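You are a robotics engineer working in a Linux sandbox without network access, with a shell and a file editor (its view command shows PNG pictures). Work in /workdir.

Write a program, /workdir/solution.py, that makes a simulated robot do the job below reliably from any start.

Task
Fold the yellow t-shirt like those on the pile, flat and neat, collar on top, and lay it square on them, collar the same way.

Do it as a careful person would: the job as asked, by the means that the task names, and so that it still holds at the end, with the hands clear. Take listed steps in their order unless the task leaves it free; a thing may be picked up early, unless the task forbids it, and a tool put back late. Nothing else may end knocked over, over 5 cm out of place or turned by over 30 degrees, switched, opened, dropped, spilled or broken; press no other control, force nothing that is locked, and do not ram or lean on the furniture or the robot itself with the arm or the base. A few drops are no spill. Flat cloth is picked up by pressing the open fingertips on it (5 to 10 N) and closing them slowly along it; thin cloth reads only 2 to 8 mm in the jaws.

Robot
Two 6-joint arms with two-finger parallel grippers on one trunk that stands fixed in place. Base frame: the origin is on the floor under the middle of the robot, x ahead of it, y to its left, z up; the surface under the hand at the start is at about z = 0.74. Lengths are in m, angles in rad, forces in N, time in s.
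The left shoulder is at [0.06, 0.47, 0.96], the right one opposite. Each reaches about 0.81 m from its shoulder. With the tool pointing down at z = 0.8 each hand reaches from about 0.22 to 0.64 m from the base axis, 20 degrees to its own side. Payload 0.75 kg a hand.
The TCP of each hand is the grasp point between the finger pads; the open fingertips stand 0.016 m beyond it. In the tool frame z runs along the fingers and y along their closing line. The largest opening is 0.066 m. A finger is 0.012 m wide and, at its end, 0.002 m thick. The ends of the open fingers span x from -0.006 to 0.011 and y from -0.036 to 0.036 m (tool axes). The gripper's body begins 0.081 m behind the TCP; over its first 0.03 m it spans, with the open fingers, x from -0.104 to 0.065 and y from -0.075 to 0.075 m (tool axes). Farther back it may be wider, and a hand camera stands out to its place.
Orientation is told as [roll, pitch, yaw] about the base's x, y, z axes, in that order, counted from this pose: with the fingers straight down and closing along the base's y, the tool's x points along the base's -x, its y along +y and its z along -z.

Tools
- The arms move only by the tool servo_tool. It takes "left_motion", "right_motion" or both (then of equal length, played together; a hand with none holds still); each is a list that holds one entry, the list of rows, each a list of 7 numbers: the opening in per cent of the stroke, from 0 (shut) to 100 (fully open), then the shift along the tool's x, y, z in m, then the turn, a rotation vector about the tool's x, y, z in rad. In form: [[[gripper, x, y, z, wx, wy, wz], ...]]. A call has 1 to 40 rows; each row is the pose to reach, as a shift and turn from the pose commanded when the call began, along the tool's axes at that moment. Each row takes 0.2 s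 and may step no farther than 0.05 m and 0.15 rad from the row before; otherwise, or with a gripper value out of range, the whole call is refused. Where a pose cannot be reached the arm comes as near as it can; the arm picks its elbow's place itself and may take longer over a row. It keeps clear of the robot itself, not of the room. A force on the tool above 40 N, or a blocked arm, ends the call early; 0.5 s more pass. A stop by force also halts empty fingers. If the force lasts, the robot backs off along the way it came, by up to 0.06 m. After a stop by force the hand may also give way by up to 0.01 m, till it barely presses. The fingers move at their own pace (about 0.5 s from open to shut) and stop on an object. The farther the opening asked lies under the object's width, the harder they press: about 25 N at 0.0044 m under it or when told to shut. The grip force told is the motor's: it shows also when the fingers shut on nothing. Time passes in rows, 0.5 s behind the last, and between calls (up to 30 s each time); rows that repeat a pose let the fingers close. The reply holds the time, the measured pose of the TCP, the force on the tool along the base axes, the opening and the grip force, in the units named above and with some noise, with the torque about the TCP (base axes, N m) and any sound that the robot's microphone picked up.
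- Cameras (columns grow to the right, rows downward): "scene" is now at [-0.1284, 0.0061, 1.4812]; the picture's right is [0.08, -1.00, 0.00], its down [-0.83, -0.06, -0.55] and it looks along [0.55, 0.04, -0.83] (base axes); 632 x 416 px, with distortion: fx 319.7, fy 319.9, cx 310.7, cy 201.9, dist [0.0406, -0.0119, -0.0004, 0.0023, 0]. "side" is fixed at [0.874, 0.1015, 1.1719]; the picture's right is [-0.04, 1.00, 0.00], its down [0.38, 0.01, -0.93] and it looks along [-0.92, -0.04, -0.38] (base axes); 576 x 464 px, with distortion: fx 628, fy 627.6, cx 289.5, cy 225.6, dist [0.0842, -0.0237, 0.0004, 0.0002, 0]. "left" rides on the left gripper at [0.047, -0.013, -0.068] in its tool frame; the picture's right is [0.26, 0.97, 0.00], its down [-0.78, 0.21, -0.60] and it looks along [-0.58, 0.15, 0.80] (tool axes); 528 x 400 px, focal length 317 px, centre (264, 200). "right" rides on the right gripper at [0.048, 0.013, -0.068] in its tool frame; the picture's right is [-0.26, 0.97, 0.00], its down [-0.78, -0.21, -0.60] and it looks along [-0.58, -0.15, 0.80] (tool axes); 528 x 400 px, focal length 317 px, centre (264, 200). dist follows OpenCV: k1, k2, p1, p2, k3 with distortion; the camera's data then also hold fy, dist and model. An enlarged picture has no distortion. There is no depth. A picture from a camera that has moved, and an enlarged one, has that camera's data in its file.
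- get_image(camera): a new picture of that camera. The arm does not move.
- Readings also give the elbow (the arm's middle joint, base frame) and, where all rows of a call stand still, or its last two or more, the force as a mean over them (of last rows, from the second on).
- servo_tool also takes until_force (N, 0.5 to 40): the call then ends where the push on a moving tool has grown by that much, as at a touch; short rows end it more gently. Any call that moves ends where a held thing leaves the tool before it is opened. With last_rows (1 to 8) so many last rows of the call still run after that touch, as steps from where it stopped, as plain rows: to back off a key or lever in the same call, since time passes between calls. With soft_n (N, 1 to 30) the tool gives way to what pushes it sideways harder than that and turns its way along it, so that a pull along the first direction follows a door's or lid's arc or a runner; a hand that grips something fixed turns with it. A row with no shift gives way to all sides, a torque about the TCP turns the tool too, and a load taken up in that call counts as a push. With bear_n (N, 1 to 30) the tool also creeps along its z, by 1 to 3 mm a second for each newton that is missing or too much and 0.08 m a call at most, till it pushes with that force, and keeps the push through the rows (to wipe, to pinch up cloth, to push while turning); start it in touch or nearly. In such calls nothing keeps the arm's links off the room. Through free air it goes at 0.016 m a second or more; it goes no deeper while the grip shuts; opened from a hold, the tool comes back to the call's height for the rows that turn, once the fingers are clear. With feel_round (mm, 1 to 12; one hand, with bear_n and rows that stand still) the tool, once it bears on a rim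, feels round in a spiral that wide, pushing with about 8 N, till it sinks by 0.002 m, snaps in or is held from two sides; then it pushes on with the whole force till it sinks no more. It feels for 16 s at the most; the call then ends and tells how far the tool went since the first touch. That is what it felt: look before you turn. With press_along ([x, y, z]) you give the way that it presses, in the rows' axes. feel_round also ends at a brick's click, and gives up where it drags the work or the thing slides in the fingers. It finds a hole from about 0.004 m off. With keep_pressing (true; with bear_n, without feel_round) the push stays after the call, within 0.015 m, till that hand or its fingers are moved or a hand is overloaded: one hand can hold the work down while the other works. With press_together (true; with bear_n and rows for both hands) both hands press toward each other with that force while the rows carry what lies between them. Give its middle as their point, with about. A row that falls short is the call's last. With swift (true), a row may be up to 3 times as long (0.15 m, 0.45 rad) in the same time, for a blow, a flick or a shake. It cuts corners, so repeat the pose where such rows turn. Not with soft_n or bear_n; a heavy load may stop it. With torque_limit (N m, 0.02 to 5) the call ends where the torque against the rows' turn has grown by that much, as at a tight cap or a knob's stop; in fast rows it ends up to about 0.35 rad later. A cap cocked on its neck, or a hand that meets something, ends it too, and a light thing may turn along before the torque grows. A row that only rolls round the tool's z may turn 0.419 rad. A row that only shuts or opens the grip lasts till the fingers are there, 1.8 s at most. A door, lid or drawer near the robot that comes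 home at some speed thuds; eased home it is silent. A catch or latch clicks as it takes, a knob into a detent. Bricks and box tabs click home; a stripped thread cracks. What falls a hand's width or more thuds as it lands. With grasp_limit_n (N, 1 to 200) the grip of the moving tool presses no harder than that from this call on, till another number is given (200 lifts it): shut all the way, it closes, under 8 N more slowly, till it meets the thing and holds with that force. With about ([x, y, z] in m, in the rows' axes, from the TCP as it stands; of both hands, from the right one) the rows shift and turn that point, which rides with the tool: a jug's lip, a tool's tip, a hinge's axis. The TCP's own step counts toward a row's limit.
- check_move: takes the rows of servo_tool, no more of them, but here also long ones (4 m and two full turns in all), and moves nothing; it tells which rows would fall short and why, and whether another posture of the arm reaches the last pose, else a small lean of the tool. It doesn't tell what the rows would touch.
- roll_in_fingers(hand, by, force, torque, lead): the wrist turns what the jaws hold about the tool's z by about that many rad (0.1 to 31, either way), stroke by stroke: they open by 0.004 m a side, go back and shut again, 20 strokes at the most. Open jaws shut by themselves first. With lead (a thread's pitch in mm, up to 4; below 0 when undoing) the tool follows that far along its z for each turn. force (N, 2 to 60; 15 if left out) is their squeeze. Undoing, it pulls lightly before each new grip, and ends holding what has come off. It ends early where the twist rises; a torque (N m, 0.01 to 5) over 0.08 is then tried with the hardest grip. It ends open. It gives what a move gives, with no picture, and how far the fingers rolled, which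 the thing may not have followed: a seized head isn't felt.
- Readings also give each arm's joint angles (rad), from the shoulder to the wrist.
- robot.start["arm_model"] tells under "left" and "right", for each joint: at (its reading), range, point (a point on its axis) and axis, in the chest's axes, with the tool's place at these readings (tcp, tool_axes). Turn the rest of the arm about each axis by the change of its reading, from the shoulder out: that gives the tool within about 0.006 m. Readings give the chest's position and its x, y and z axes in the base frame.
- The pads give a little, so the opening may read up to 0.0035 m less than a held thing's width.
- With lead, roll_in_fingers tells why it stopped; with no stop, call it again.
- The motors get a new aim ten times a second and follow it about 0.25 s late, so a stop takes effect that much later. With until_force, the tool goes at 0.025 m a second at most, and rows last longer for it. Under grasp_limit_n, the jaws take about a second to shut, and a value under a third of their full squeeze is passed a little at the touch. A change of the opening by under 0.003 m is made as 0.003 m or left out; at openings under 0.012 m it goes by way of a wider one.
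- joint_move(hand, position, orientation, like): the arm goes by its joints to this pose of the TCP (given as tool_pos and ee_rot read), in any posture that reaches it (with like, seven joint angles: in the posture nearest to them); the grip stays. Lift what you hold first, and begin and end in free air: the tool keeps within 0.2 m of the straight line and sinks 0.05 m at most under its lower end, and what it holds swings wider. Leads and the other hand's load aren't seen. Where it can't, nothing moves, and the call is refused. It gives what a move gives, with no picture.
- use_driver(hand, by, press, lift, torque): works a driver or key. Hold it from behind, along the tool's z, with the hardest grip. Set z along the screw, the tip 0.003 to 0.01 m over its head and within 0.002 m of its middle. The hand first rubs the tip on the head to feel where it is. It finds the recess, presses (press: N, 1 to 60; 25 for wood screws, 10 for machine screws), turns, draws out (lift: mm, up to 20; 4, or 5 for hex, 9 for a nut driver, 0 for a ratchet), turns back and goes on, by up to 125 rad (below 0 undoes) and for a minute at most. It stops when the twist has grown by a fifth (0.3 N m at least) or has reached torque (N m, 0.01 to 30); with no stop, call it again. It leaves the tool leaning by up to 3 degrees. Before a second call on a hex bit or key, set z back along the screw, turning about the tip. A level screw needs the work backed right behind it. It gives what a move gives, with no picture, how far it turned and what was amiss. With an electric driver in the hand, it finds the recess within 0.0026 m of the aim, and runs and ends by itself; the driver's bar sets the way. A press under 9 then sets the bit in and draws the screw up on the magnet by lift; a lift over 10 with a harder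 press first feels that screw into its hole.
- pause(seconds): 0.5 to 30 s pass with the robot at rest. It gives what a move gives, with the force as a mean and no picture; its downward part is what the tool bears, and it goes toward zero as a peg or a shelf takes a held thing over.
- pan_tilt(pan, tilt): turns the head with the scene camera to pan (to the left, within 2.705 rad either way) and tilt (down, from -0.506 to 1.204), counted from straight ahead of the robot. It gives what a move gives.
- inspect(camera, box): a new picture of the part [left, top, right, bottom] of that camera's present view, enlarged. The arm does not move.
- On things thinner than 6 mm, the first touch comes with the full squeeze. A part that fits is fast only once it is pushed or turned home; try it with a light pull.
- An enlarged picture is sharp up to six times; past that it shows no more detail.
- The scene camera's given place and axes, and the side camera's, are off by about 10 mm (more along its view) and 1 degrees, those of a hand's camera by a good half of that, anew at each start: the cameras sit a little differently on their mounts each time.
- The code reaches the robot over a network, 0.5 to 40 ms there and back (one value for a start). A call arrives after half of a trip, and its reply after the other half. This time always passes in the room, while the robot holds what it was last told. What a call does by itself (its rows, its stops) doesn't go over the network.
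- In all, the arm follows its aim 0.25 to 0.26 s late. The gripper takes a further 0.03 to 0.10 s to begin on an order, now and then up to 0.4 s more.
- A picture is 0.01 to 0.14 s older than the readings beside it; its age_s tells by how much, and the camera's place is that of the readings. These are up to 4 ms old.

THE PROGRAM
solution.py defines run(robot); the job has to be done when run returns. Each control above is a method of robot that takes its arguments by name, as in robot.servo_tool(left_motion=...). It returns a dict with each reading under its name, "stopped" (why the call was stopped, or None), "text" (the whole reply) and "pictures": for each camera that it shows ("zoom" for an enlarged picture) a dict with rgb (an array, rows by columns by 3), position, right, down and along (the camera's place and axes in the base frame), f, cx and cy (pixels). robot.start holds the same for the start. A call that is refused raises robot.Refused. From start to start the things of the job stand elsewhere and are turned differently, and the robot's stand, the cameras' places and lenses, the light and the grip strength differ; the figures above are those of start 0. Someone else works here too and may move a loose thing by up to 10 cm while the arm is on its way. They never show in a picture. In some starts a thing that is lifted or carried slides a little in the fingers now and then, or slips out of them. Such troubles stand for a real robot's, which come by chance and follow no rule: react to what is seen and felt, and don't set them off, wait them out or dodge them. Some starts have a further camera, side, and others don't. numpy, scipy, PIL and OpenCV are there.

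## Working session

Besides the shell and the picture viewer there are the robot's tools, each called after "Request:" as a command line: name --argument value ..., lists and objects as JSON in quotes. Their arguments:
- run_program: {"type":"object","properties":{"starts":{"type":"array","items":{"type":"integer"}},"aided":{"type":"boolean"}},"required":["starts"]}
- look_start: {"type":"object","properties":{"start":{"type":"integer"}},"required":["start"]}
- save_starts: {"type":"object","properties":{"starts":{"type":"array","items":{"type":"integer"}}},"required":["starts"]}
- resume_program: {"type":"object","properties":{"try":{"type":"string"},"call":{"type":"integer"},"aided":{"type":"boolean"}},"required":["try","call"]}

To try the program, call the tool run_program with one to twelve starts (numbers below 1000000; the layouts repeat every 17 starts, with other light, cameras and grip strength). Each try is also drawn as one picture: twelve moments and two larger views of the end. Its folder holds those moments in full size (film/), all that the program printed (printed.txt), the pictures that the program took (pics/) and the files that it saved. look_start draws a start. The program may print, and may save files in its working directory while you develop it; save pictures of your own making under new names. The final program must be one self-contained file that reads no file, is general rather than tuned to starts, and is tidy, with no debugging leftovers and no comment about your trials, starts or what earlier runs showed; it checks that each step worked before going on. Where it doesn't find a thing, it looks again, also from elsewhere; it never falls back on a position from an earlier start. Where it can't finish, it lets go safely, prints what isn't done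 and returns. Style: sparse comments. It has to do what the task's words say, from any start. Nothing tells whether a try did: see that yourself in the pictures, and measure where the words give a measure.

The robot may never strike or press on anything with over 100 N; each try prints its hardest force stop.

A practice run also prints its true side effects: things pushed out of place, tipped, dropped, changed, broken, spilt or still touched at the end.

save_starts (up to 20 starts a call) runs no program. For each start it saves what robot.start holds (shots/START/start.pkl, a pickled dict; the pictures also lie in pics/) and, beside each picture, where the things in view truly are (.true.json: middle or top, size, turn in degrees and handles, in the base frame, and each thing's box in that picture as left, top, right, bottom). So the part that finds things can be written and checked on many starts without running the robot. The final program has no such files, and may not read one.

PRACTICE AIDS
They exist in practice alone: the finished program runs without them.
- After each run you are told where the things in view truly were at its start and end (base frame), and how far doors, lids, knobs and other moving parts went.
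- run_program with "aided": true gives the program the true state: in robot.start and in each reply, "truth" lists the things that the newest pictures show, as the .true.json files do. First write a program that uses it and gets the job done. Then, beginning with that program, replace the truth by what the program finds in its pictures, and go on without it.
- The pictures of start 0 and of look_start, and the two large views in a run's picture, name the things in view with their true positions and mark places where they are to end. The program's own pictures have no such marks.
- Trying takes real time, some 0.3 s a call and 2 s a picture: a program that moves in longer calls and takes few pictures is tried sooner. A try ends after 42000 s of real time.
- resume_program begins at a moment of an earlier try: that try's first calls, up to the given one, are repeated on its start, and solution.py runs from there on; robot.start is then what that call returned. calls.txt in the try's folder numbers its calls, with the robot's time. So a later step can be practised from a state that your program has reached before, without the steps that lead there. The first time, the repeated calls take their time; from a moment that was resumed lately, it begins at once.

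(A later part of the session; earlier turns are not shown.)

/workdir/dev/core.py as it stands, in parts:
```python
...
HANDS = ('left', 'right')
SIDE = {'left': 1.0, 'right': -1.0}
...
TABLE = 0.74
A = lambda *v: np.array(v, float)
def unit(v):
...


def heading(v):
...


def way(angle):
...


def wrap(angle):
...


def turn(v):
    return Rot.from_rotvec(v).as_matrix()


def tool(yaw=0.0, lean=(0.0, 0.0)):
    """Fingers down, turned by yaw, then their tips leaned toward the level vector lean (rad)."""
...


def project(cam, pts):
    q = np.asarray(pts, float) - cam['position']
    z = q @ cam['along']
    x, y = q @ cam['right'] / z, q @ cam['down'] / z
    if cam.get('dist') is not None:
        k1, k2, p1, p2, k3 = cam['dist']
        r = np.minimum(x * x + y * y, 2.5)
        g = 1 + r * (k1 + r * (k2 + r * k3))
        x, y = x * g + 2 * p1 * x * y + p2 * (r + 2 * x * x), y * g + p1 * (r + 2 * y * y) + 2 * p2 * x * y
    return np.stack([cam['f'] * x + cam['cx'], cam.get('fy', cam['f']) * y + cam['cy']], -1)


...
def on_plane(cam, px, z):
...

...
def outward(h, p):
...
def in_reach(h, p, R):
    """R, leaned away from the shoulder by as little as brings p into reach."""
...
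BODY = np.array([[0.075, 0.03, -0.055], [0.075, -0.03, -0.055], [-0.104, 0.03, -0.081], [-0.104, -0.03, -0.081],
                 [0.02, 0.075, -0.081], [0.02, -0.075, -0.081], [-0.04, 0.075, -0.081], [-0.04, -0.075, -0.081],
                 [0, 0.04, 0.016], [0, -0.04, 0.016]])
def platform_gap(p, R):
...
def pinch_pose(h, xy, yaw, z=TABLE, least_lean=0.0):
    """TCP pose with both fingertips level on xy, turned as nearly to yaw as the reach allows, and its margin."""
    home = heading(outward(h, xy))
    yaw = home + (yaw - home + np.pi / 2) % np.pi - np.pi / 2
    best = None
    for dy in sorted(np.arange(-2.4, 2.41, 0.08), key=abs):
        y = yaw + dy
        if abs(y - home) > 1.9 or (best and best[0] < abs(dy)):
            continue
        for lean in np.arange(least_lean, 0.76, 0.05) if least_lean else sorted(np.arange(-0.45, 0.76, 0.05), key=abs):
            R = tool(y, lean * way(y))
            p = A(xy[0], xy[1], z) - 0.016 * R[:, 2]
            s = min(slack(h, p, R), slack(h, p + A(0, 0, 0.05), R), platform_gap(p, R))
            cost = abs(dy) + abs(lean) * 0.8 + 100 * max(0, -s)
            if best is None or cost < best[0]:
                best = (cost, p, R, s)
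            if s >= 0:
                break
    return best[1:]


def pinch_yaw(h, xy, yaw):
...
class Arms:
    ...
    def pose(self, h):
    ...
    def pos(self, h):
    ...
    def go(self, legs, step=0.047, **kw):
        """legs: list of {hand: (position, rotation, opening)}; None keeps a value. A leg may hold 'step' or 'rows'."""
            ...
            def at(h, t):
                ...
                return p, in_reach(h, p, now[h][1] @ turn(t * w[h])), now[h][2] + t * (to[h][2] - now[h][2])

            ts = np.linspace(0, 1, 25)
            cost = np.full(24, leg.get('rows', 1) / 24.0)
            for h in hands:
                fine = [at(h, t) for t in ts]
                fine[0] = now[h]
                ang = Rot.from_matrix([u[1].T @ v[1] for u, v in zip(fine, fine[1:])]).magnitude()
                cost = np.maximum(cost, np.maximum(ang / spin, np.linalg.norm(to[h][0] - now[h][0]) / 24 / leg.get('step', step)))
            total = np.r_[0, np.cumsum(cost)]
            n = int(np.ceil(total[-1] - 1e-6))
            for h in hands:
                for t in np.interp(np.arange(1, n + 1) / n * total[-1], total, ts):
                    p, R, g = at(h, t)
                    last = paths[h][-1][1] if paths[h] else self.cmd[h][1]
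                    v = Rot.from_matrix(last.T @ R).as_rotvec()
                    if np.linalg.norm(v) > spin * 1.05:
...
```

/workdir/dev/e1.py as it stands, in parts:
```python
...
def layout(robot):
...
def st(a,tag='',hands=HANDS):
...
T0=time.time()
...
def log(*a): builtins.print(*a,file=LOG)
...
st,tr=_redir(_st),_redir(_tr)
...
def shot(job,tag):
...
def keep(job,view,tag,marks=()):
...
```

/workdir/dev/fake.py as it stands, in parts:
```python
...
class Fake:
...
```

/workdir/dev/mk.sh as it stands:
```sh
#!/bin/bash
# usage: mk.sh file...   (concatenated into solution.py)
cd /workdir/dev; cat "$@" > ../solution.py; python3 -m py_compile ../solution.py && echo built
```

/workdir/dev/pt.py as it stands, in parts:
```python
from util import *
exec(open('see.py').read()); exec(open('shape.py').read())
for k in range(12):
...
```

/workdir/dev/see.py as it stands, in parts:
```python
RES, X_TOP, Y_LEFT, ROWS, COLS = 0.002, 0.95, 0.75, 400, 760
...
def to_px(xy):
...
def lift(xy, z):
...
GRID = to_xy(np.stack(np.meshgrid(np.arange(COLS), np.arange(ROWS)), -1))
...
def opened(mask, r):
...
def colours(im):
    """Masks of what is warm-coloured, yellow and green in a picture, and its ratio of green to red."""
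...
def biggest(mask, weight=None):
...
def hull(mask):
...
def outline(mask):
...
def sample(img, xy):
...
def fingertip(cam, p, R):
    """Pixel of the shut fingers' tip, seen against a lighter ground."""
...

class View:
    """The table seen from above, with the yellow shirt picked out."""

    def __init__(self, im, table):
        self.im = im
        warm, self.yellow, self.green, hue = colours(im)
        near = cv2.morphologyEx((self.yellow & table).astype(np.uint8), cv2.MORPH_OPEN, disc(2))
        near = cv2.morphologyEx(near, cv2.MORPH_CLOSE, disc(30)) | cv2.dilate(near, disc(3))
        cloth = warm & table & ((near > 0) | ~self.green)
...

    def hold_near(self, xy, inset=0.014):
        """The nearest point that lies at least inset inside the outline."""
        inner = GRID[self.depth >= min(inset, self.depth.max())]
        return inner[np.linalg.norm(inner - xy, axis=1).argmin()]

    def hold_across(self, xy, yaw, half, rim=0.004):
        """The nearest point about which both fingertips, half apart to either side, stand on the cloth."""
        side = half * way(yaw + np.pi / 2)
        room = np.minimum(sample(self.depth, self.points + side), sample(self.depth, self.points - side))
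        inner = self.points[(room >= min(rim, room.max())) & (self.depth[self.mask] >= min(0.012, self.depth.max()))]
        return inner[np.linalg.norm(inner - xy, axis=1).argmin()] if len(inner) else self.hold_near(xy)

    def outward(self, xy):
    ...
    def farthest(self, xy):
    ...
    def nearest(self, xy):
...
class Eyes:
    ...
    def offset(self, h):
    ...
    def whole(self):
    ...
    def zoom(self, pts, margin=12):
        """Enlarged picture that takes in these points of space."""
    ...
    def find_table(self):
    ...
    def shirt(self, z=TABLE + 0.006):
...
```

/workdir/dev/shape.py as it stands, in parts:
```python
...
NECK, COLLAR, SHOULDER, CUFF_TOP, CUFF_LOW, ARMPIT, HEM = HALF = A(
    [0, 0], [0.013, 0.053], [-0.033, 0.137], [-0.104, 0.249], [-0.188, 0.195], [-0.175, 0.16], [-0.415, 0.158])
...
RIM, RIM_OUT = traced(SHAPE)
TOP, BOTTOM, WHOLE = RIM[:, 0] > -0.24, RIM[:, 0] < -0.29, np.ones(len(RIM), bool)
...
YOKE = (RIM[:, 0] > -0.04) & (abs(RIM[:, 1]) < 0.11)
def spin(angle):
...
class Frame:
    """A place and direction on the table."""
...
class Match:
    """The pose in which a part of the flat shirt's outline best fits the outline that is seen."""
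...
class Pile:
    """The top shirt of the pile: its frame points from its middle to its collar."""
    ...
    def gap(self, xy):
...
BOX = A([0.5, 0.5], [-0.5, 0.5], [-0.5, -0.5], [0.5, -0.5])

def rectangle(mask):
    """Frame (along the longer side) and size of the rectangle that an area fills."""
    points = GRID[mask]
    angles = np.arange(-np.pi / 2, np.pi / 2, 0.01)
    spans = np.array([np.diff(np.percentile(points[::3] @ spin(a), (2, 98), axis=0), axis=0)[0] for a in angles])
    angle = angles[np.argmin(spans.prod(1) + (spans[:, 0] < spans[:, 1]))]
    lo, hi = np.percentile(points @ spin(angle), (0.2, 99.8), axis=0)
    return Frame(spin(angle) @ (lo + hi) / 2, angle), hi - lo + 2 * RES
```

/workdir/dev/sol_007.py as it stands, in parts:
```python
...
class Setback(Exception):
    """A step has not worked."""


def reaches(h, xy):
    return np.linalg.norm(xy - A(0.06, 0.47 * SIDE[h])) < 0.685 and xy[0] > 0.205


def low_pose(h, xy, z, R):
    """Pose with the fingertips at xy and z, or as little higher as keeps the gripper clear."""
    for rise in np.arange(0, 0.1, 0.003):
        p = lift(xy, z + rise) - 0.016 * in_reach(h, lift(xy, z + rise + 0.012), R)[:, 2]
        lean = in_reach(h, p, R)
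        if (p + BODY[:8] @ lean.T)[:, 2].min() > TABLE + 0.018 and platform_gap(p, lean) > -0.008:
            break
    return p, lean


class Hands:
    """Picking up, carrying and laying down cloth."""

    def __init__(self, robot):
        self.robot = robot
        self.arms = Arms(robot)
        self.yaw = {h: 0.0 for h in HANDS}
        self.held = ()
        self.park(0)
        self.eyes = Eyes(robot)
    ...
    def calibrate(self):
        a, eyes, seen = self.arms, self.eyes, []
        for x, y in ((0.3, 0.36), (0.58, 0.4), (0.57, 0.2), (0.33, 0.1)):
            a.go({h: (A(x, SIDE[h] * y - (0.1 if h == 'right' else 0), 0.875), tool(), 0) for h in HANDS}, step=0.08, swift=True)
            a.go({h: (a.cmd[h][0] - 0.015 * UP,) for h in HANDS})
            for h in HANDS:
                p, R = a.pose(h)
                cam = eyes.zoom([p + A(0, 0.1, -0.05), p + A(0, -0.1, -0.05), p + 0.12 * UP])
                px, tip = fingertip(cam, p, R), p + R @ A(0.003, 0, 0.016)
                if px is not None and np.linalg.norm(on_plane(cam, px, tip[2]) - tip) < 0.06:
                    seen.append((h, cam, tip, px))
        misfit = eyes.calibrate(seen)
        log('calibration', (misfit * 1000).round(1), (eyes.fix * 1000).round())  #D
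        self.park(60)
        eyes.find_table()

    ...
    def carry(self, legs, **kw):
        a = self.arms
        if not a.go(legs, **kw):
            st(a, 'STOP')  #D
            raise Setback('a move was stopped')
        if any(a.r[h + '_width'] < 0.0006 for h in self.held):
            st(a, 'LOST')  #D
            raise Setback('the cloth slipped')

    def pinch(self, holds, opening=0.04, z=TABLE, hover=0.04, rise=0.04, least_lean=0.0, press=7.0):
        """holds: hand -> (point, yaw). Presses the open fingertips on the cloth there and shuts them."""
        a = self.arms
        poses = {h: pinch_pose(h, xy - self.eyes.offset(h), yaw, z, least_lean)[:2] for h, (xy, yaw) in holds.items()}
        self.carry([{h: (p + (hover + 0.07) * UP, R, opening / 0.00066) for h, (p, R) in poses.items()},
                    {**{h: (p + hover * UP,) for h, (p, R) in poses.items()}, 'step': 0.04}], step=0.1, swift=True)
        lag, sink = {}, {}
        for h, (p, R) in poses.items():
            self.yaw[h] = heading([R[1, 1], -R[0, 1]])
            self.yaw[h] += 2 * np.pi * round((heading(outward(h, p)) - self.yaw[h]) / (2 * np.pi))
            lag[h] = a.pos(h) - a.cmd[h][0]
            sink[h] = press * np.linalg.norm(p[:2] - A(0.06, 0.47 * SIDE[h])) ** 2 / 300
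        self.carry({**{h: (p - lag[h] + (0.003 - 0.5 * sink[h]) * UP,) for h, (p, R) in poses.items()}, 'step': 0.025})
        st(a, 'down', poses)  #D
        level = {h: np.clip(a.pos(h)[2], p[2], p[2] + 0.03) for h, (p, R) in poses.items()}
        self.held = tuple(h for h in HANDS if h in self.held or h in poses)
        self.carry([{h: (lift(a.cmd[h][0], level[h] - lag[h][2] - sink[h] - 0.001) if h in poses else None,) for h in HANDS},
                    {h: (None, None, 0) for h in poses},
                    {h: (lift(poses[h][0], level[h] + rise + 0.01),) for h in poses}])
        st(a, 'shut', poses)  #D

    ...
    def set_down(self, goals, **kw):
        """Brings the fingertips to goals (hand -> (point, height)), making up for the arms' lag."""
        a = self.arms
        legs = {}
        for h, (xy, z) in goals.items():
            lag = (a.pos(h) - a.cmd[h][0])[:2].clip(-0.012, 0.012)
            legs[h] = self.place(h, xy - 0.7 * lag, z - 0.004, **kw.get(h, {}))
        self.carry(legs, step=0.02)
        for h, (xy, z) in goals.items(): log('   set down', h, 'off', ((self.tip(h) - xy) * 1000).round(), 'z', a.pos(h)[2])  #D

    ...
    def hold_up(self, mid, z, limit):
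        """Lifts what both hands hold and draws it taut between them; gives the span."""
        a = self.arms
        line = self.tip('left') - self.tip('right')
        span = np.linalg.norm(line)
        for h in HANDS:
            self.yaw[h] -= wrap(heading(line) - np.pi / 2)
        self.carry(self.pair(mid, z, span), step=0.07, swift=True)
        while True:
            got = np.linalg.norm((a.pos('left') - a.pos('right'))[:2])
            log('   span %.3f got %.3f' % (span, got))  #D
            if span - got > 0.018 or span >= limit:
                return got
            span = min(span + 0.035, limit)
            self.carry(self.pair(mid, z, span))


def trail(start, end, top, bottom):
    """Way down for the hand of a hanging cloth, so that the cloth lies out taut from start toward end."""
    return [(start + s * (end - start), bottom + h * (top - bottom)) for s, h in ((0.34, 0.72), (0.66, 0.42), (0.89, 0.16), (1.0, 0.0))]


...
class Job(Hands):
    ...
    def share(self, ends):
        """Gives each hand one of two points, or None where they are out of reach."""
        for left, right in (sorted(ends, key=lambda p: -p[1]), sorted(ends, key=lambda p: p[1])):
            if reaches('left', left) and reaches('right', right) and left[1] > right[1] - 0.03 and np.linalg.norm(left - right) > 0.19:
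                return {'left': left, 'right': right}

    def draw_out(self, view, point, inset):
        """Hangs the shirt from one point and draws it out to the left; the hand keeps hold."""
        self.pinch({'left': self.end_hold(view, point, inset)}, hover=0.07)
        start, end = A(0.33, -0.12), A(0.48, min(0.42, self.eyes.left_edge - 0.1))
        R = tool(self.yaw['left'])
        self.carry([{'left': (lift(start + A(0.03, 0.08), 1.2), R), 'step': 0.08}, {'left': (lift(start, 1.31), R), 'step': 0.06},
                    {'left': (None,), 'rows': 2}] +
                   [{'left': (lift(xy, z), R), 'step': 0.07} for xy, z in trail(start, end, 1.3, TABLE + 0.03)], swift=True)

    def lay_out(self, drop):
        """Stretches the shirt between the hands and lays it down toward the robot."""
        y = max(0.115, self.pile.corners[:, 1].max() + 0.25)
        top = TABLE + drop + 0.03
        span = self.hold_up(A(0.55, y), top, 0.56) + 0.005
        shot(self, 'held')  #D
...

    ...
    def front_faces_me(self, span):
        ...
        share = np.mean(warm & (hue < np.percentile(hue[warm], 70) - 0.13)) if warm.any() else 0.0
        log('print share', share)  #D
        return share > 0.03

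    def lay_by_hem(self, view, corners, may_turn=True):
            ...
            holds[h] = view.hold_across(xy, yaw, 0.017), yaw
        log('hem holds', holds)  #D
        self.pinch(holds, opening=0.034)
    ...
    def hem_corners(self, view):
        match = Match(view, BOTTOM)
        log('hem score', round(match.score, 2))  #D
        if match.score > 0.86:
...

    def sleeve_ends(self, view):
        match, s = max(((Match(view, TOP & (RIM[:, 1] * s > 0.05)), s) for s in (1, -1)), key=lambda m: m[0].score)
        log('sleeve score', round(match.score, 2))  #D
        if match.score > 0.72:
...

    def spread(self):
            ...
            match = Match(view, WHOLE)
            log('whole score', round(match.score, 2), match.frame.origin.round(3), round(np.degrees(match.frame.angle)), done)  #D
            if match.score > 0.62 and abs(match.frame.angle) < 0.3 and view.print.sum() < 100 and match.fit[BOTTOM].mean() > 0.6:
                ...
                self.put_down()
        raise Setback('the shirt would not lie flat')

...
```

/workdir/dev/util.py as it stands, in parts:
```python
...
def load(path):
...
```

View /workdir/dev/s.png

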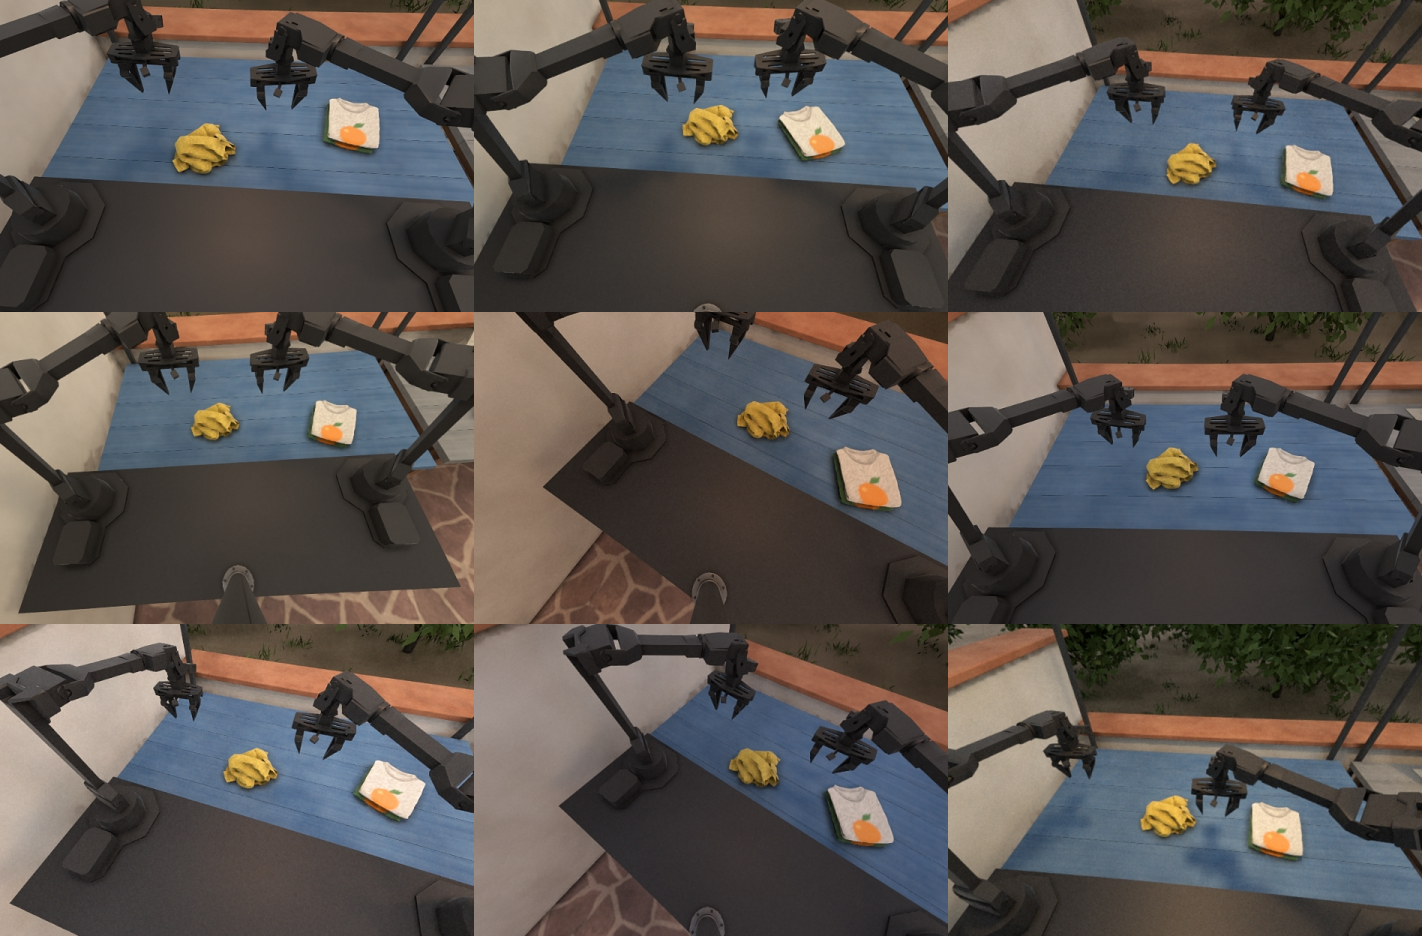

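```bash
cd /workdir/dev; python3 - <<'E'
import re,glob
from core import *
rows=[]
for f in sorted(glob.glob('/workdir/runs/007_start*/log.txt')):
    L=open(f).read().split('\n')
    for i,l in enumerate(L):
        if l.startswith('down') or l.startswith('STOP'):
            j=i+1
            while L[j].startswith('     l') or L[j].startswith('     r'):
                h={'l':'left','r':'right'}[L[j].split()[0]]; p=np.array(eval(re.search(r'\[.*?\]',L[j]).group(0))); e=re.search(r'err \[(.*?)\]',L[j]).group(1); F=re.search(r'F (\[.*?\])',L[j]).group(1)
                r=np.linalg.norm(p[:2]-A(.06,.47*SIDE[h]))
                if r>0.56 or l.startswith('STOP'): rows.append((r,f[23:26],l[:4],h[0],p,e,F,l[20:110] if l.startswith('STOP') else ''))
                j+=1
for r in sorted(rows,key=lambda r:r[0]): print('%.3f'%r[0],*r[1:])
E
```

```text
0.273 3/l STOP l [0.2922 0.3262 0.7611] 0 0 0 [-0.9, -1.2, 6.1] 6 stopped in row 2 (right hand): the force on the tool passed its limit at 40 N (the readi
0.424 2/l STOP l [0.4803 0.415  0.769 ] 0 0 0 [-4.8, 0.5, -0.7] 3 stopped in row 2 (right hand): the force on the tool passed its limit at 40 N (the readi
0.560 5/l down r [0.2826 0.0442 0.7578] 3 2 6 [1.0, 3.0, 1.5] 
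0.563 4/l down r [ 0.3781 -0.0057  0.7595] 2 5 9 [0.1, 1.1, 8.7] 
0.563 14/ down r [0.3588 0.007  0.7572] 1 4 7 [-2.2, -2.9, 6.1] 
0.564 3/l down l [0.4249 0.0395 0.7602] 5 1 6 [-5.5, 7.4, 11.1] 
0.564 6/l down r [0.2907 0.0452 0.7601]  2  6 12 [0.5, 0.1, 12.7] 
0.565 7/l down l [ 0.2742 -0.0529  0.7554]  3 -1  6 [0.5, -0.8, 2.1] 
0.566 7/l down r [0.3245 0.0299 0.7589]  0  5 10 [-0.7, -1.8, 10.4] 
0.566 11/ down r [0.286  0.0493 0.7563] 2 2 7 [-0.2, 1.2, 3.5] 
0.569 7/l down l [0.4123 0.0227 0.7558]  3 -3  7 [1.6, -1.1, 3.9] 
0.574 7/l down r [0.3369 0.0325 0.7588]  0  5 10 [1.2, 2.6, 11.2] 
0.577 0/l down r [0.2986 0.0558 0.7609]  2  5 13 [0.8, 2.6, 10.1] 
0.580 6/l down r [ 0.4152 -0.0117  0.76  ]  2  4 14 [-2.7, -3.9, 11.1] 
0.584 10/ down l [0.4278 0.0167 0.7594] 7 1 9 [-3.3, 5.3, 11.0] 
0.588 3/l down r [0.3289 0.0533 0.7589] -2  0  5 [-6.4, -11.6, 3.3] 
0.589 8/l down r [0.4062 0.006  0.7613]  3  4 14 [-1.2, -0.9, 11.7] 
0.591 10/ down r [0.3572 0.0411 0.7568] -1  4  8 [1.7, 1.0, 2.4] 
0.593 5/l down r [0.3546 0.0441 0.7548] 0 2 5 [1.5, 1.8, 1.3] 
0.595 11/ down l [0.5661 0.1566 0.7621]  3 -5 13 [-2.4, 2.2, 8.9] 
0.606 4/l down l [ 0.4318 -0.0086  0.761 ]  4 -3 12 [0.8, -0.9, 8.0] 
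0.607 3/l down l [0.4488 0.0042 0.7605] 5 2 5 [-3.3, 3.8, 8.5] 
0.607 8/l down l [0.487  0.0384 0.7597]  4 -3 12 [0.8, -0.6, 9.2] 
0.609 6/l down l [ 0.2994 -0.0903  0.7619]  5 -3 14 [-1.6, 3.5, 11.9] 
0.613 14/ down r [ 0.5455 -0.0963  0.7598]  0  7 15 [-9.3, -6.6, 11.0] 
0.616 4/l down r [ 4.584e-01 -6.000e-04  7.593e-01]  3  4 11 [0.8, 1.2, 6.8] 
0.622 11/ down r [0.4625 0.0039 0.7619]  4  2 10 [1.9, 0.6, 5.6] 
0.624 11/ down r [ 0.514  -0.0422  0.7575]  3  3 10 [1.8, 1.3, 4.8] 
0.627 3/l down r [ 0.5179 -0.0414  0.7523] -1  3  7 [-2.0, -2.2, 2.3] 
0.635 10/ down l [ 0.3045 -0.1158  0.7629]  8  0 13 [-3.7, 7.2, 11.3] 
0.635 3/l STOP r [0.4772 0.0093 0.7647] 0 0 0 [1.7, 1.3, 0.4] 6 stopped in row 2 (right hand): the force on the tool passed its limit at 40 N (the readi
0.636 3/l down r [0.4768 0.0106 0.7648]  0  5 21 [-17.1, -19.5, 22.3] 
0.638 0/l down r [ 0.5087 -0.0167  0.7656]  4  3 17 [-6.6, -5.7, 12.4] 
0.638 4/l down l [ 0.3022 -0.1203  0.7636]  4 -4 15 [-1.5, 4.7, 11.7] 
0.640 2/l down r [ 0.5305 -0.0355  0.7671]  6  0 23 [-6.9, -6.2, 15.4] 
0.641 14/ down r [ 0.5265 -0.03    0.7586]  3  5 15 [-3.6, -3.9, 9.1] 
0.642 2/l STOP r [0.4895 0.0078 0.7682] 0 0 0 [4.4, 3.7, -0.2] 3 stopped in row 2 (right hand): the force on the tool passed its limit at 40 N (the readi
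0.643 2/l down r [0.4925 0.0056 0.7688]  7 -1 19 [-14.1, -17.7, 22.2] 
0.650 6/l down l [ 0.3233 -0.1246  0.767 ]  3 -6 17 [-4.0, 9.6, 15.6] 
0.659 9/l down l [ 0.3011 -0.1433  0.7637]  5 -5 14 [1.8, -2.3, 10.2] 
0.663 14/ down r [0.4555 0.0621 0.7596] 0 0 5 [-7.6, -8.3, 6.2] 
0.665 2/l down r [0.4892 0.0381 0.7705]  7  5 27 [-1.5, -2.3, 13.5] 
0.677 2/l down l [ 0.5169 -0.03    0.7662]  7 -4 20 [-5.8, 6.7, 12.7] 
```

```bash
cd /workdir/dev; cp act.py act_007.py; cp job.py job_007.py; python3 - <<'E'
import re
s=open('core.py').read()
s=s.replace("""            p = A(xy[0], xy[1], z) - 0.016 * R[:, 2]
            s = min(""","""            p = A(xy[0], xy[1], z + 0.008 * abs(np.sin(lean))) - 0.016 * R[:, 2]
            s = min(""")
s=s.replace("""def project(cam, pts):""","""def edge_tool(inward, tilt, roll=0.0):
    \"\"\"Fingers tilted toward the heading inward; one lies above the other when roll is 0 or pi.\"\"\"
    return tool(inward - np.pi / 2 + roll, tilt * way(inward))


def project(cam, pts):""")
s=s.replace("""def turn(v):""","""def cross(a, b):
    return a[0] * b[1] - a[1] * b[0]


def turn(v):""")
s=s.replace("np.maximum(ang / spin, np.linalg","np.maximum(ang / leg.get('spin', spin), np.linalg")
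open('core.py','w').write(s)

s=open('see.py').read()
s=s.replace('''    def hold_near(self, xy, inset=0.014):
        """The nearest point that lies at least inset inside the outline."""
        inner = GRID[self.depth >= min(inset, self.depth.max())]
        return inner[np.linalg.norm(inner - xy, axis=1).argmin()]

    def hold_across(self, xy, yaw, half, rim=0.004):
        """The nearest point about which both fingertips, half apart to either side, stand on the cloth."""
        side = half * way(yaw + np.pi / 2)
        room = np.minimum(sample(self.depth, self.points + side), sample(self.depth, self.points - side))
        inner = self.points[(room >= min(rim, room.max())) & (self.depth[self.mask] >= min(0.012, self.depth.max()))]
        return inner[np.linalg.norm(inner - xy, axis=1).argmin()] if len(inner) else self.hold_near(xy)
''','''    def hold(self, h, xy, inset=0.014, yaw=None, half=0.0):
        """The nearest point that the hand reaches, inset inside the outline, with cloth under both fingertips."""
        side = half * way((yaw or 0.0) + np.pi / 2)
        room = np.minimum(sample(self.depth, self.points + side), sample(self.depth, self.points - side))
        lack = np.maximum(inset - self.depth[self.mask], 0) + np.maximum(0.004 - room, 0)
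        return self.points[np.argmin(np.linalg.norm(self.points - xy, axis=1) + 30 * lack + 9 * ~reaches(h, self.points))]
''')
s=s.replace('''class View:''','''def reaches(h, xy):
    return (np.linalg.norm(xy - A(0.06, 0.47 * SIDE[h]), axis=-1) < 0.675) & (xy[..., 0] > 0.215)


class View:''')
open('see.py','w').write(s)

s=open('shape.py').read()
a=s.index('def rectangle')
s=s[:a]+'''def rectangle(mask, about=None):
    """Frame and size of the rectangle that an area fills; it points along the longer side, or nearest to about."""
    points = GRID[mask]
    angles = np.arange(-np.pi / 2, np.pi / 2, 0.01) if about is None else about + np.arange(-0.75, 0.75, 0.01)
    spans = np.array([np.diff(np.percentile(points[::3] @ spin(a), (2, 98), axis=0), axis=0)[0] for a in angles])
    angle = angles[np.argmin(spans.prod(1) + (about is None) * (spans[:, 0] < spans[:, 1]))]
    lo, hi = np.percentile(points @ spin(angle), (0.2, 99.8), axis=0)
    return Frame(spin(angle) @ (lo + hi) / 2, angle), hi - lo + 2 * RES


def tow_path(frame, hold, goal):
    """The curve along which the point hold of a folded shirt best brings it to the frame goal.

    Gives its cost and the frames on the way. The shirt trails behind that point as a cart does."""
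    start, end = frame(hold), goal(hold)
    chord, radius = end - start, np.linalg.norm(hold)
    t = np.linspace(0, 1, 21)[:, None]
    plans = []
    for bow in np.arange(-0.5, 0.51, 0.05):
        path = start + t * chord + 2 * t * (1 - t) * bow * A(-chord[1], chord[0])
        frames, strain = [frame], 0.0
        for a, b in zip(path, path[1:]):
            steer = wrap(heading(b - a) - frames[-1].angle - heading(hold))
            angle = frames[-1].angle + np.linalg.norm(b - a) * np.sin(steer) / (radius + 0.0085 / radius)
            strain += max(0.0, abs(steer) - 0.9) / 20
            frames.append(Frame(b - spin(angle) @ hold, angle))
        plans.append((abs(wrap(frames[-1].angle - goal.angle)) + 3 * strain + 0.15 * abs(bow), frames))
    return min(plans, key=lambda p: p[0])
'''
open('shape.py','w').write(s)
E
cat > act.py <<'E'


UP = A(0, 0, 1)
PARK = {'left': A(0.29, 0.42, 1.08), 'right': A(0.29, -0.5, 1.08)}
INWARD = {'left': -np.pi / 2, 'right': np.pi / 2}
TILT = 0.9


class Setback(Exception):
    """A step has not worked."""


def low_pose(h, xy, z, R):
    """Pose with the fingertips at xy and z, or as little higher as keeps the gripper clear."""
    for rise in np.arange(0, 0.1, 0.003):
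        p = lift(xy, z + rise) - 0.016 * in_reach(h, lift(xy, z + rise + 0.012), R)[:, 2]
        lean = in_reach(h, p, R)
        if (p + BODY[:8] @ lean.T)[:, 2].min() > TABLE + 0.018 and platform_gap(p, lean) > -0.008:
            break
    return p, lean


def sag(h, p, force):
    """How far the arm gives way to an upward force."""
    return force * np.linalg.norm(p[:2] - A(0.06, 0.47 * SIDE[h])) ** 2 / 300


class Hands:
    """Picking up, carrying and laying down cloth."""

    def __init__(self, robot):
        self.robot = robot
        self.arms = Arms(robot)
        self.yaw = {h: 0.0 for h in HANDS}
        self.held = ()
        self.park(0)
        self.eyes = Eyes(robot)

    def park(self, opening=None, hands=HANDS):
        a = self.arms
        rise = {h: (lift(a.cmd[h][0], max(a.cmd[h][0][2], 0.88)),) for h in hands}
        a.go([rise, {h: (PARK[h], tool(), opening) for h in hands}], step=0.12, swift=True)

    def calibrate(self):
        a, eyes, seen = self.arms, self.eyes, []
        for x, y in ((0.3, 0.36), (0.58, 0.4), (0.57, 0.2), (0.33, 0.1)):
            a.go({h: (A(x, SIDE[h] * y - (0.1 if h == 'right' else 0), 0.875), tool(), 0) for h in HANDS}, step=0.08, swift=True)
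            a.go({h: (a.cmd[h][0] - 0.015 * UP,) for h in HANDS})
            for h in HANDS:
                p, R = a.pose(h)
                cam = eyes.zoom([p + A(0, 0.1, -0.05), p + A(0, -0.1, -0.05), p + 0.12 * UP])
                px, tip = fingertip(cam, p, R), p + R @ A(0.003, 0, 0.016)
                if px is not None and np.linalg.norm(on_plane(cam, px, tip[2]) - tip) < 0.06:
                    seen.append((h, cam, tip, px))
        misfit = eyes.calibrate(seen)
        log('calibration', (misfit * 1000).round(1), (eyes.fix * 1000).round())  #D
        self.park(60)
        eyes.find_table()

    def tip(self, h):
        p, R = self.arms.pose(h)
        return (p + 0.016 * R[:, 2])[:2] + self.eyes.offset(h)

    def lag(self, h):
        return (self.arms.pos(h) - self.arms.cmd[h][0]).clip(-0.02, 0.02)

    def place(self, h, xy, z, R=None):
        return low_pose(h, xy - self.eyes.offset(h), z, tool(self.yaw[h]) if R is None else R)

    def carry(self, legs, **kw):
        a = self.arms
        if not a.go(legs, **kw):
            st(a, 'STOP')  #D
            raise Setback('a move was stopped')
        if any(a.r[h + '_width'] < 0.0006 for h in self.held):
            st(a, 'LOST')  #D
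            raise Setback('the cloth slipped')

    def pinch(self, holds, opening=0.036, z=TABLE, hover=0.04, rise=0.04):
        """holds: hand -> (point, yaw). Presses the open fingertips on the cloth there and shuts them."""
        a = self.arms
        poses = {h: pinch_pose(h, xy - self.eyes.offset(h), yaw, z)[:2] for h, (xy, yaw) in holds.items()}
        self.carry([{h: (p + (hover + 0.07) * UP, R, opening / 0.00066) for h, (p, R) in poses.items()},
                    {**{h: (p + hover * UP,) for h, (p, R) in poses.items()}, 'step': 0.04}], step=0.1, swift=True)
        lag, sink = {h: self.lag(h) for h in poses}, {}
        for h, (p, R) in poses.items():
            self.yaw[h] = heading([R[1, 1], -R[0, 1]])
            self.yaw[h] += 2 * np.pi * round((heading(outward(h, p)) - self.yaw[h]) / (2 * np.pi))
            sink[h] = min(sag(h, p, 7.0), 0.007)
        self.carry({**{h: (p - lag[h] + (0.003 - 0.5 * sink[h]) * UP,) for h, (p, R) in poses.items()}, 'step': 0.025})
        st(a, 'down', poses)  #D
        level = {h: np.clip(a.pos(h)[2], p[2], p[2] + 0.03) for h, (p, R) in poses.items()}
        ease = {h: np.clip((np.linalg.norm(a.r[h + '_force']) - 12) * 0.0006, 0, 0.008) for h in poses}
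        self.held = tuple(h for h in HANDS if h in self.held or h in poses)
        press = {h: lift(a.cmd[h][0], level[h] - lag[h][2] - sink[h] - 0.001 + ease[h]) for h in poses}
        self.shut([{h: (press[h],) for h in poses}], {h: (lift(poses[h][0], level[h] + rise + 0.01),) for h in poses}, press)
        st(a, 'shut %d' % self.mode, poses)  #D

    def shut(self, before, after, at):
        self.mode = np.random.randint(3)  #D
        if self.mode == 0:  #D
            self.carry(before + [{h: (None, None, 0) for h in at}, after])  #D
        elif self.mode == 1:  #D
            self.carry(before + [{h: (at[h] - 0.0012 * UP, None, 0) for h in at}, {h: (at[h],) for h in at},  #D
                                 {h: (at[h] + 0.0012 * UP,) for h in at}, {h: (at[h] + 0.0024 * UP,) for h in at}, after])  #D
        else:  #D
            self.carry(before + [{h: (None, None, 0) for h in at}])  #D
            st(self.arms, 'closed', at)  #D
            self.carry(after)  #D

    def clasp(self, holds, opening, depth=0.012):
        """holds: hand -> (point on an edge, heading into the cloth, roll, height of the ground).

        Slides one finger under the edge and shuts the other on it."""
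        a, poses = self.arms, {}
        for h, (xy, inward, roll, z) in holds.items():
            R, ahead = edge_tool(inward, TILT, roll), lift(way(inward), 0)
            up = ahead * np.cos(TILT) + UP * np.sin(TILT)
            poses[h] = lift(xy - self.eyes.offset(h), z) - 0.016 * R[:, 2] + (opening / 2 + 0.002) * up, R, ahead
        self.carry([{h: (p - 0.022 * ahead + 0.13 * UP, R, opening / 0.00066) for h, (p, R, ahead) in poses.items()},
                    {**{h: (p - 0.022 * ahead + 0.035 * UP,) for h, (p, R, ahead) in poses.items()}, 'step': 0.05}], step=0.1, swift=True)
        low = {h: p - self.lag(h) - (0.002 + sag(h, p, 4.0)) * UP for h, (p, R, ahead) in poses.items()}
        self.carry({h: (low[h] - 0.022 * poses[h][2],) for h in poses}, step=0.022)
        st(a, 'clasp down', poses)  #D
        log('   above nominal', {h: round(a.pos(h)[2] - poses[h][0][2], 4) for h in poses})  #D
        slid = {h: low[h] + (depth + 0.005) * poses[h][2] for h in poses}
        self.carry({h: (slid[h],) for h in poses}, step=0.014)
        st(a, 'slid', poses)  #D
        log('   beyond edge', {h: ((a.pos(h) - poses[h][0]) @ poses[h][2]).round(4) for h in poses})  #D
        shot(self, 'slid')  #D
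        self.held = tuple(poses)
        self.shut([], {h: (slid[h] + 0.015 * UP,) for h in poses}, slid)
        st(a, 'clasped %d' % self.mode, poses)  #D

    def unclasp(self, opening=0.05):
        """Opens the upper fingers and draws the lower ones out from under the cloth."""
        a, hands = self.arms, self.held
        self.held = ()
        wide, clear = {}, {}
        for h in hands:
            p, R = a.cmd[h]
            wide[h] = (p + 0.4 * opening * R[:, 1] * np.sign(R[2, 1]), None, opening / 0.00066)
            clear[h] = (wide[h][0] - 0.055 * lift(unit(R[:2, 2]), 0) + 0.004 * UP,)
        a.go([{**wide, 'rows': 3}, {**clear, 'rows': 3}, {h: (clear[h][0] + 0.04 * UP,) for h in hands}])
        self.park(60)

    def let_go(self, opening=60, away=None, hands=None):
        a = self.arms
        hands = hands or self.held or HANDS
        self.held = tuple(h for h in self.held if h not in hands)
        a.go([{h: (None, None, opening) for h in hands},
              {h: (a.cmd[h][0] + lift((away or {}).get(h, A(0, 0)), 0.04),) for h in hands}])
        self.park(60, hands if self.held else HANDS)

    def set_down(self, goals):
        """Brings the fingertips to goals (hand -> (point, height, rotation)), making up for the arms' lag."""
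        self.carry({h: self.place(h, xy - 0.7 * self.lag(h)[:2].clip(-0.012, 0.012), z - 0.004, R) for h, (xy, z, R) in goals.items()}, step=0.02)
        for h, (xy, z, R) in goals.items(): log('   set down', h, 'off', ((self.tip(h) - xy) * 1000).round(), 'z', self.arms.pos(h)[2])  #D

    def pair(self, mid, z, span, turned=0.0):
        across = way(turned + np.pi / 2)
        legs = {}
        for h in HANDS:
            xy = mid + SIDE[h] * span / 2 * across
            out = outward(h, xy)
            R = tool(heading(out) + np.clip(self.yaw[h] + turned - heading(out), -2.0, 2.0), max(0.0, 2.5 * (z - 1.0)) * out)
            legs[h] = self.place(h, xy, z, R) if z < 0.83 else (lift(xy, z) - 0.016 * R[:, 2], R)
        return legs

    def hold_up(self, mid, z, limit):
        """Lifts what both hands hold and draws it taut between them; gives the span."""
        a = self.arms
        line = self.tip('left') - self.tip('right')
        span = np.linalg.norm(line)
        for h in HANDS:
            self.yaw[h] -= wrap(heading(line) - np.pi / 2)
        self.carry(self.pair(mid, z, span), step=0.07, swift=True)
        while True:
            got = np.linalg.norm(self.tip('left') - self.eyes.offset('left') - self.tip('right') + self.eyes.offset('right'))
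            log('   span %.3f got %.3f' % (span, got))  #D
            if span - got > 0.018 or span >= limit - 0.008:
                return got
            span = min(span + 0.035, limit)
            self.carry(self.pair(mid, z, span))


def trail(start, end, top, bottom):
    """Way down for the hand of a hanging cloth, so that the cloth lies out taut from start toward end."""
    return [(start + s * (end - start), bottom + h * (top - bottom)) for s, h in ((0.34, 0.72), (0.66, 0.42), (0.89, 0.16), (1.0, 0.0))]
E
cat > job.py <<'E'


FOLDED = A(0.229, 0.189)


class Spreader(Hands):
    """From a heap to a shirt that lies flat and face down, its collar toward the robot."""

    def look(self, tag='', z=TABLE + 0.006):
        view = self.eyes.shirt(z)
        keep(self, view, tag)  #D
        return view

    def end_hold(self, view, h, xy):
        return view.hold(h, xy, self.inset), heading(view.outward(xy))

    def share(self, view, ends):
        """Gives each hand one of two points, or None where they are out of reach."""
        for left, right in (sorted(ends, key=lambda p: -p[1]), sorted(ends, key=lambda p: p[1])):
            hands = {'left': left, 'right': right}
            if left[1] > right[1] - 0.03 and np.linalg.norm(left - right) > 0.21 and \
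                    all(np.linalg.norm(view.hold(h, xy) - xy) < 0.05 for h, xy in hands.items()):
                return hands

    def lane(self, outline, most):
        """The smallest shift to the left that keeps this outline off the pile."""
        return next((y for y in np.arange(0.0, most, 0.005) if self.pile.gap(outline + A(0, y)).min() > 0.015), most)

    def draw_out(self, view, point):
        """Hangs the shirt from one point and draws it out to the left; the hand keeps hold."""
        self.pinch({'left': self.end_hold(view, 'left', point)}, hover=0.07)
        start, end = A(0.33, -0.12), A(0.46, min(0.42, self.eyes.left_edge - 0.1))
        R = tool(self.yaw['left'])
        self.carry([{'left': (lift(start + A(0.03, 0.08), 1.2), R), 'step': 0.08}, {'left': (lift(start, 1.31), R), 'step': 0.06},
                    {'left': (None,), 'rows': 2}] +
                   [{'left': (lift(xy, z), R), 'step': 0.07} for xy, z in trail(start, end, 1.3, TABLE + 0.03)], swift=True)

    def lay_out(self, drop):
        """Stretches the shirt between the hands and lays it down toward the robot."""
        y = self.lane(A([0.27, -0.28], [0.33, -0.26], [0.39, -0.21], [0.45, -0.18], [0.56, -0.17]), 0.12)
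        top = TABLE + drop + 0.03
        span = self.hold_up(A(0.53, y + 0.02), top, 0.56) + 0.005
        shot(self, 'held')  #D
        far, near = A(0.62, y), A(0.27, y)
        self.carry([self.pair(far, top - 0.03, span)] + [self.pair(xy, z, span) for xy, z in trail(far, near, top - 0.03, TABLE + 0.008)],
                   step=0.06, swift=True)
        self.ends = [self.tip(h) for h in HANDS]
        self.let_go()

    def front_faces_me(self):
        mid = (self.arms.pos('left') + self.arms.pos('right')) / 2
        chest = mid + np.array([[0, y, z] for y in np.arange(-0.11, 0.11, 0.004) for z in np.arange(-0.36, -0.16, 0.004)])
        cam = self.eyes.whole()
        u, v = np.round(project(cam, chest)).astype(int).T
        warm, _, _, hue = (m[v, u] for m in colours(cam['rgb'].astype(np.float32)))
        share = np.mean(warm & (hue < np.percentile(hue[warm], 70) - 0.13)) if warm.any() else 0.0
        log('print share', share)  #D
        return share > 0.03

    def lay_by_hem(self, view, corners, may_turn=True):
        """Hangs the shirt by its hem corners and lays it face down, hem away; turns it round first if need be."""
        along = heading(corners['left'] - corners['right'])
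        holds = {}
        for h, xy in corners.items():
            yaw = pinch_yaw(h, view.hold(h, xy), along)
            holds[h] = view.hold(h, xy, 0.012, yaw, 0.015), yaw
        log('hem holds', holds)  #D
        self.pinch(holds, opening=0.03)
        y = self.lane(Frame((0.26, 0), np.pi)(RIM * (1, 0.9)), 0.07)
        top = TABLE + 0.44
        span = self.hold_up(A(0.45, y + 0.02), top, 0.3) + 0.004
        front = self.front_faces_me()
        shot(self, 'hem')  #D
        if may_turn and front:
            start, end = A(0.45, 0.2), A(0.39, -0.02)
            legs = [self.pair(start, top, span, 0.5)]
            legs += [self.pair(xy, z, span - 0.01, t) for (xy, z), t in zip(trail(start, end, top - 0.12, TABLE + 0.015), (1.0, 1.45, 1.7, 1.75))]
            self.carry(legs, step=0.06, swift=True)
            spots = {'left': self.tip('right'), 'right': self.tip('left')}
            self.let_go()
            view = self.look('turned')
            out = unit(spots['left'] - spots['right'])
            corners = {h: view.nearest(spots[h] + 0.04 * SIDE[h] * out + 0.03 * spin(-np.pi / 2) @ out) for h in HANDS}
            return self.lay_by_hem(view, corners, False)
        near, far = A(0.215, y), A(0.668, y)
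        self.carry([self.pair(near, top, span), {**self.pair(near, top - 0.01, span), 'rows': 2}] +
                   [self.pair(xy, z, span) for xy, z in trail(near, far, top - 0.01, TABLE + 0.008)], step=0.055, swift=True)
        st(self.arms, 'laid')  #D
        self.let_go(50)

    def hem_corners(self, view):
        match = Match(view, BOTTOM)
        log('hem score', round(match.score, 2))  #D
        if match.score > 0.86:
            return self.share(view, [view.nearest(match.frame(HEM * (1, s) + A(-0.02, 0.02 * s))) for s in (1, -1)])

    def sleeve_ends(self, view):
        match, s = max(((Match(view, TOP & (RIM[:, 1] * s > 0.05)), s) for s in (1, -1)), key=lambda m: m[0].score)
        log('sleeve score', round(match.score, 2))  #D
        if match.score > 0.84:
            local = match.frame.local(view.edge)
            other = view.edge[np.argmax(local @ A(0.5, -s) - 2 * np.maximum(-0.2 - local[:, 0], 0))]
            return self.share(view, [view.nearest(match.frame(CUFF_TOP * (1, s) + A(0, 0.02 * s))), other])

    def free_corner(self, view):
        """The corner that hung lowest between the last two holds, and how low."""
        depth = (view.edge - self.ends[0]) @ spin(np.pi / 2) @ unit(self.ends[1] - self.ends[0])
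        return view.edge[abs(depth).argmax()], abs(depth).max()

    def next_corners(self, view):
        corner, depth = self.free_corner(view)
        ends = [view.nearest(p + 0.04 * unit(p - q)) for p, q in (self.ends, self.ends[::-1])]
        if depth > 0.16:
            return self.share(view, [corner, min(ends, key=lambda p: abs(np.linalg.norm(p - corner) - 0.3))])

    def loose_tip(self, view, done):
        tips = [p for _, p, _ in view.tips() if np.linalg.norm(view.hold('left', p) - p) < 0.04] or [view.centre]
        if done[-1:] in (['ends'], ['pair']):
            corner = self.free_corner(view)[0]
            return min(tips, key=lambda p: np.linalg.norm(p - corner))
        if done[-1:] == ['drawn']:
            tips = sorted(tips, key=lambda p: -np.linalg.norm(p - A(0.46, 0.42)))
            return tips[min(len(tips) - 1, int(done[-2:] == ['drawn'] * 2 and len(done) % 2 == 0))]
        return tips[0]

    def lies_flat(self, view):
        match = Match(view, WHOLE)
        collar = match.fit[YOKE].mean()
        log('whole score', round(match.score, 2), 'yoke', round(collar, 2), match.frame.origin.round(3), round(np.degrees(match.frame.angle)))  #D
        if match.score > 0.6 and abs(match.frame.angle) > 2.9 and view.print.sum() < 100 and match.fit[BOTTOM].mean() > 0.55:
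            return match.frame

    def spread(self):
        done, self.inset = [], 0.016
        for _ in range(24):
            view = self.look('state')
            log(done)  #D
            frame = self.lies_flat(view)
            if frame:
                return view, frame
            if time.time() - T0 > 4200: break  #D
            hem = done[-3:] != ['hem'] * 3 and self.hem_corners(view)
            pair = done[-2:] != ['pair'] * 2 and (self.sleeve_ends(view) or done[-1:] == ['ends'] and self.next_corners(view))
            try:
                if hem:
                    self.lay_by_hem(view, hem)
                    done.append('hem')
                elif pair:
                    self.pinch({h: self.end_hold(view, h, pair[h]) for h in HANDS})
                    self.lay_out(0.42)
                    done.append('pair')
                else:
                    self.draw_out(view, self.loose_tip(view, done))
                    view = self.look('drawn')
                    end = view.farthest(self.tip('left'))
                    length = np.linalg.norm(end - self.tip('left'))
                    log('length', length)  #D
                    if length > 0.385 and np.linalg.norm(view.hold('right', end) - end) < 0.04:
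                        self.pinch({'right': self.end_hold(view, 'right', end)})
                        self.lay_out(0.33)
                        done.append('ends')
                    else:
                        self.let_go()
                        done.append('drawn')
                self.inset = 0.016
            except Setback as why:
                log('setback', why)  #D
                self.inset = min(self.inset + 0.008, 0.036)
                self.put_down()
        raise Setback('the shirt would not lie flat')

    def put_down(self):
        a = self.arms
        holding = [h for h in self.held if a.r[h + '_width'] > 0.0006 and a.cmd[h][0][2] > 0.87]
        if holding:
            a.go({h: self.place(h, A(0.38, 0.1 + 0.17 * SIDE[h]), TABLE + 0.06, tool()) for h in holding}, step=0.07, swift=True)
        self.let_go()


class Job(Spreader):
    def __init__(self, robot):
        super().__init__(robot)
        self.calibrate()
        self.pile = self.eyes.pile(0.78)
        log('pile', self.pile.frame.origin, np.degrees(self.pile.frame.angle), self.pile.size)  #D

    def flap(self, view, frame, h, first):
        """Where the hand takes what sticks out on its side and where it lays it, or None."""
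        s, half = -SIDE[h], FOLDED[1] / 2
        u, v = (frame.local(view.edge) * (1, s)).T
        log('   profile', h, [round(v[abs(u - k) < 0.025].max(initial=0), 3) for k in np.arange(-0.025, -0.42, -0.05)])  #D
        if v.max() < half + 0.02:
            return None
        if first and v.max() < 0.22:
            outer = (abs(u + 0.22) < 0.015) & (v > 0)
        else:
            outer = (v > v.max() - 0.3 * (v.max() - half)) & (abs(u - u[v.argmax()]) < 0.08)
        want = frame(A(u[outer].mean(), s * v[outer].max()))
        yaw = pinch_yaw(h, view.hold(h, want), frame.angle + np.pi / 2)
        xy = view.hold(h, want, 0.01, yaw, 0.015)
        u, v = frame.local(xy) * (1, s)
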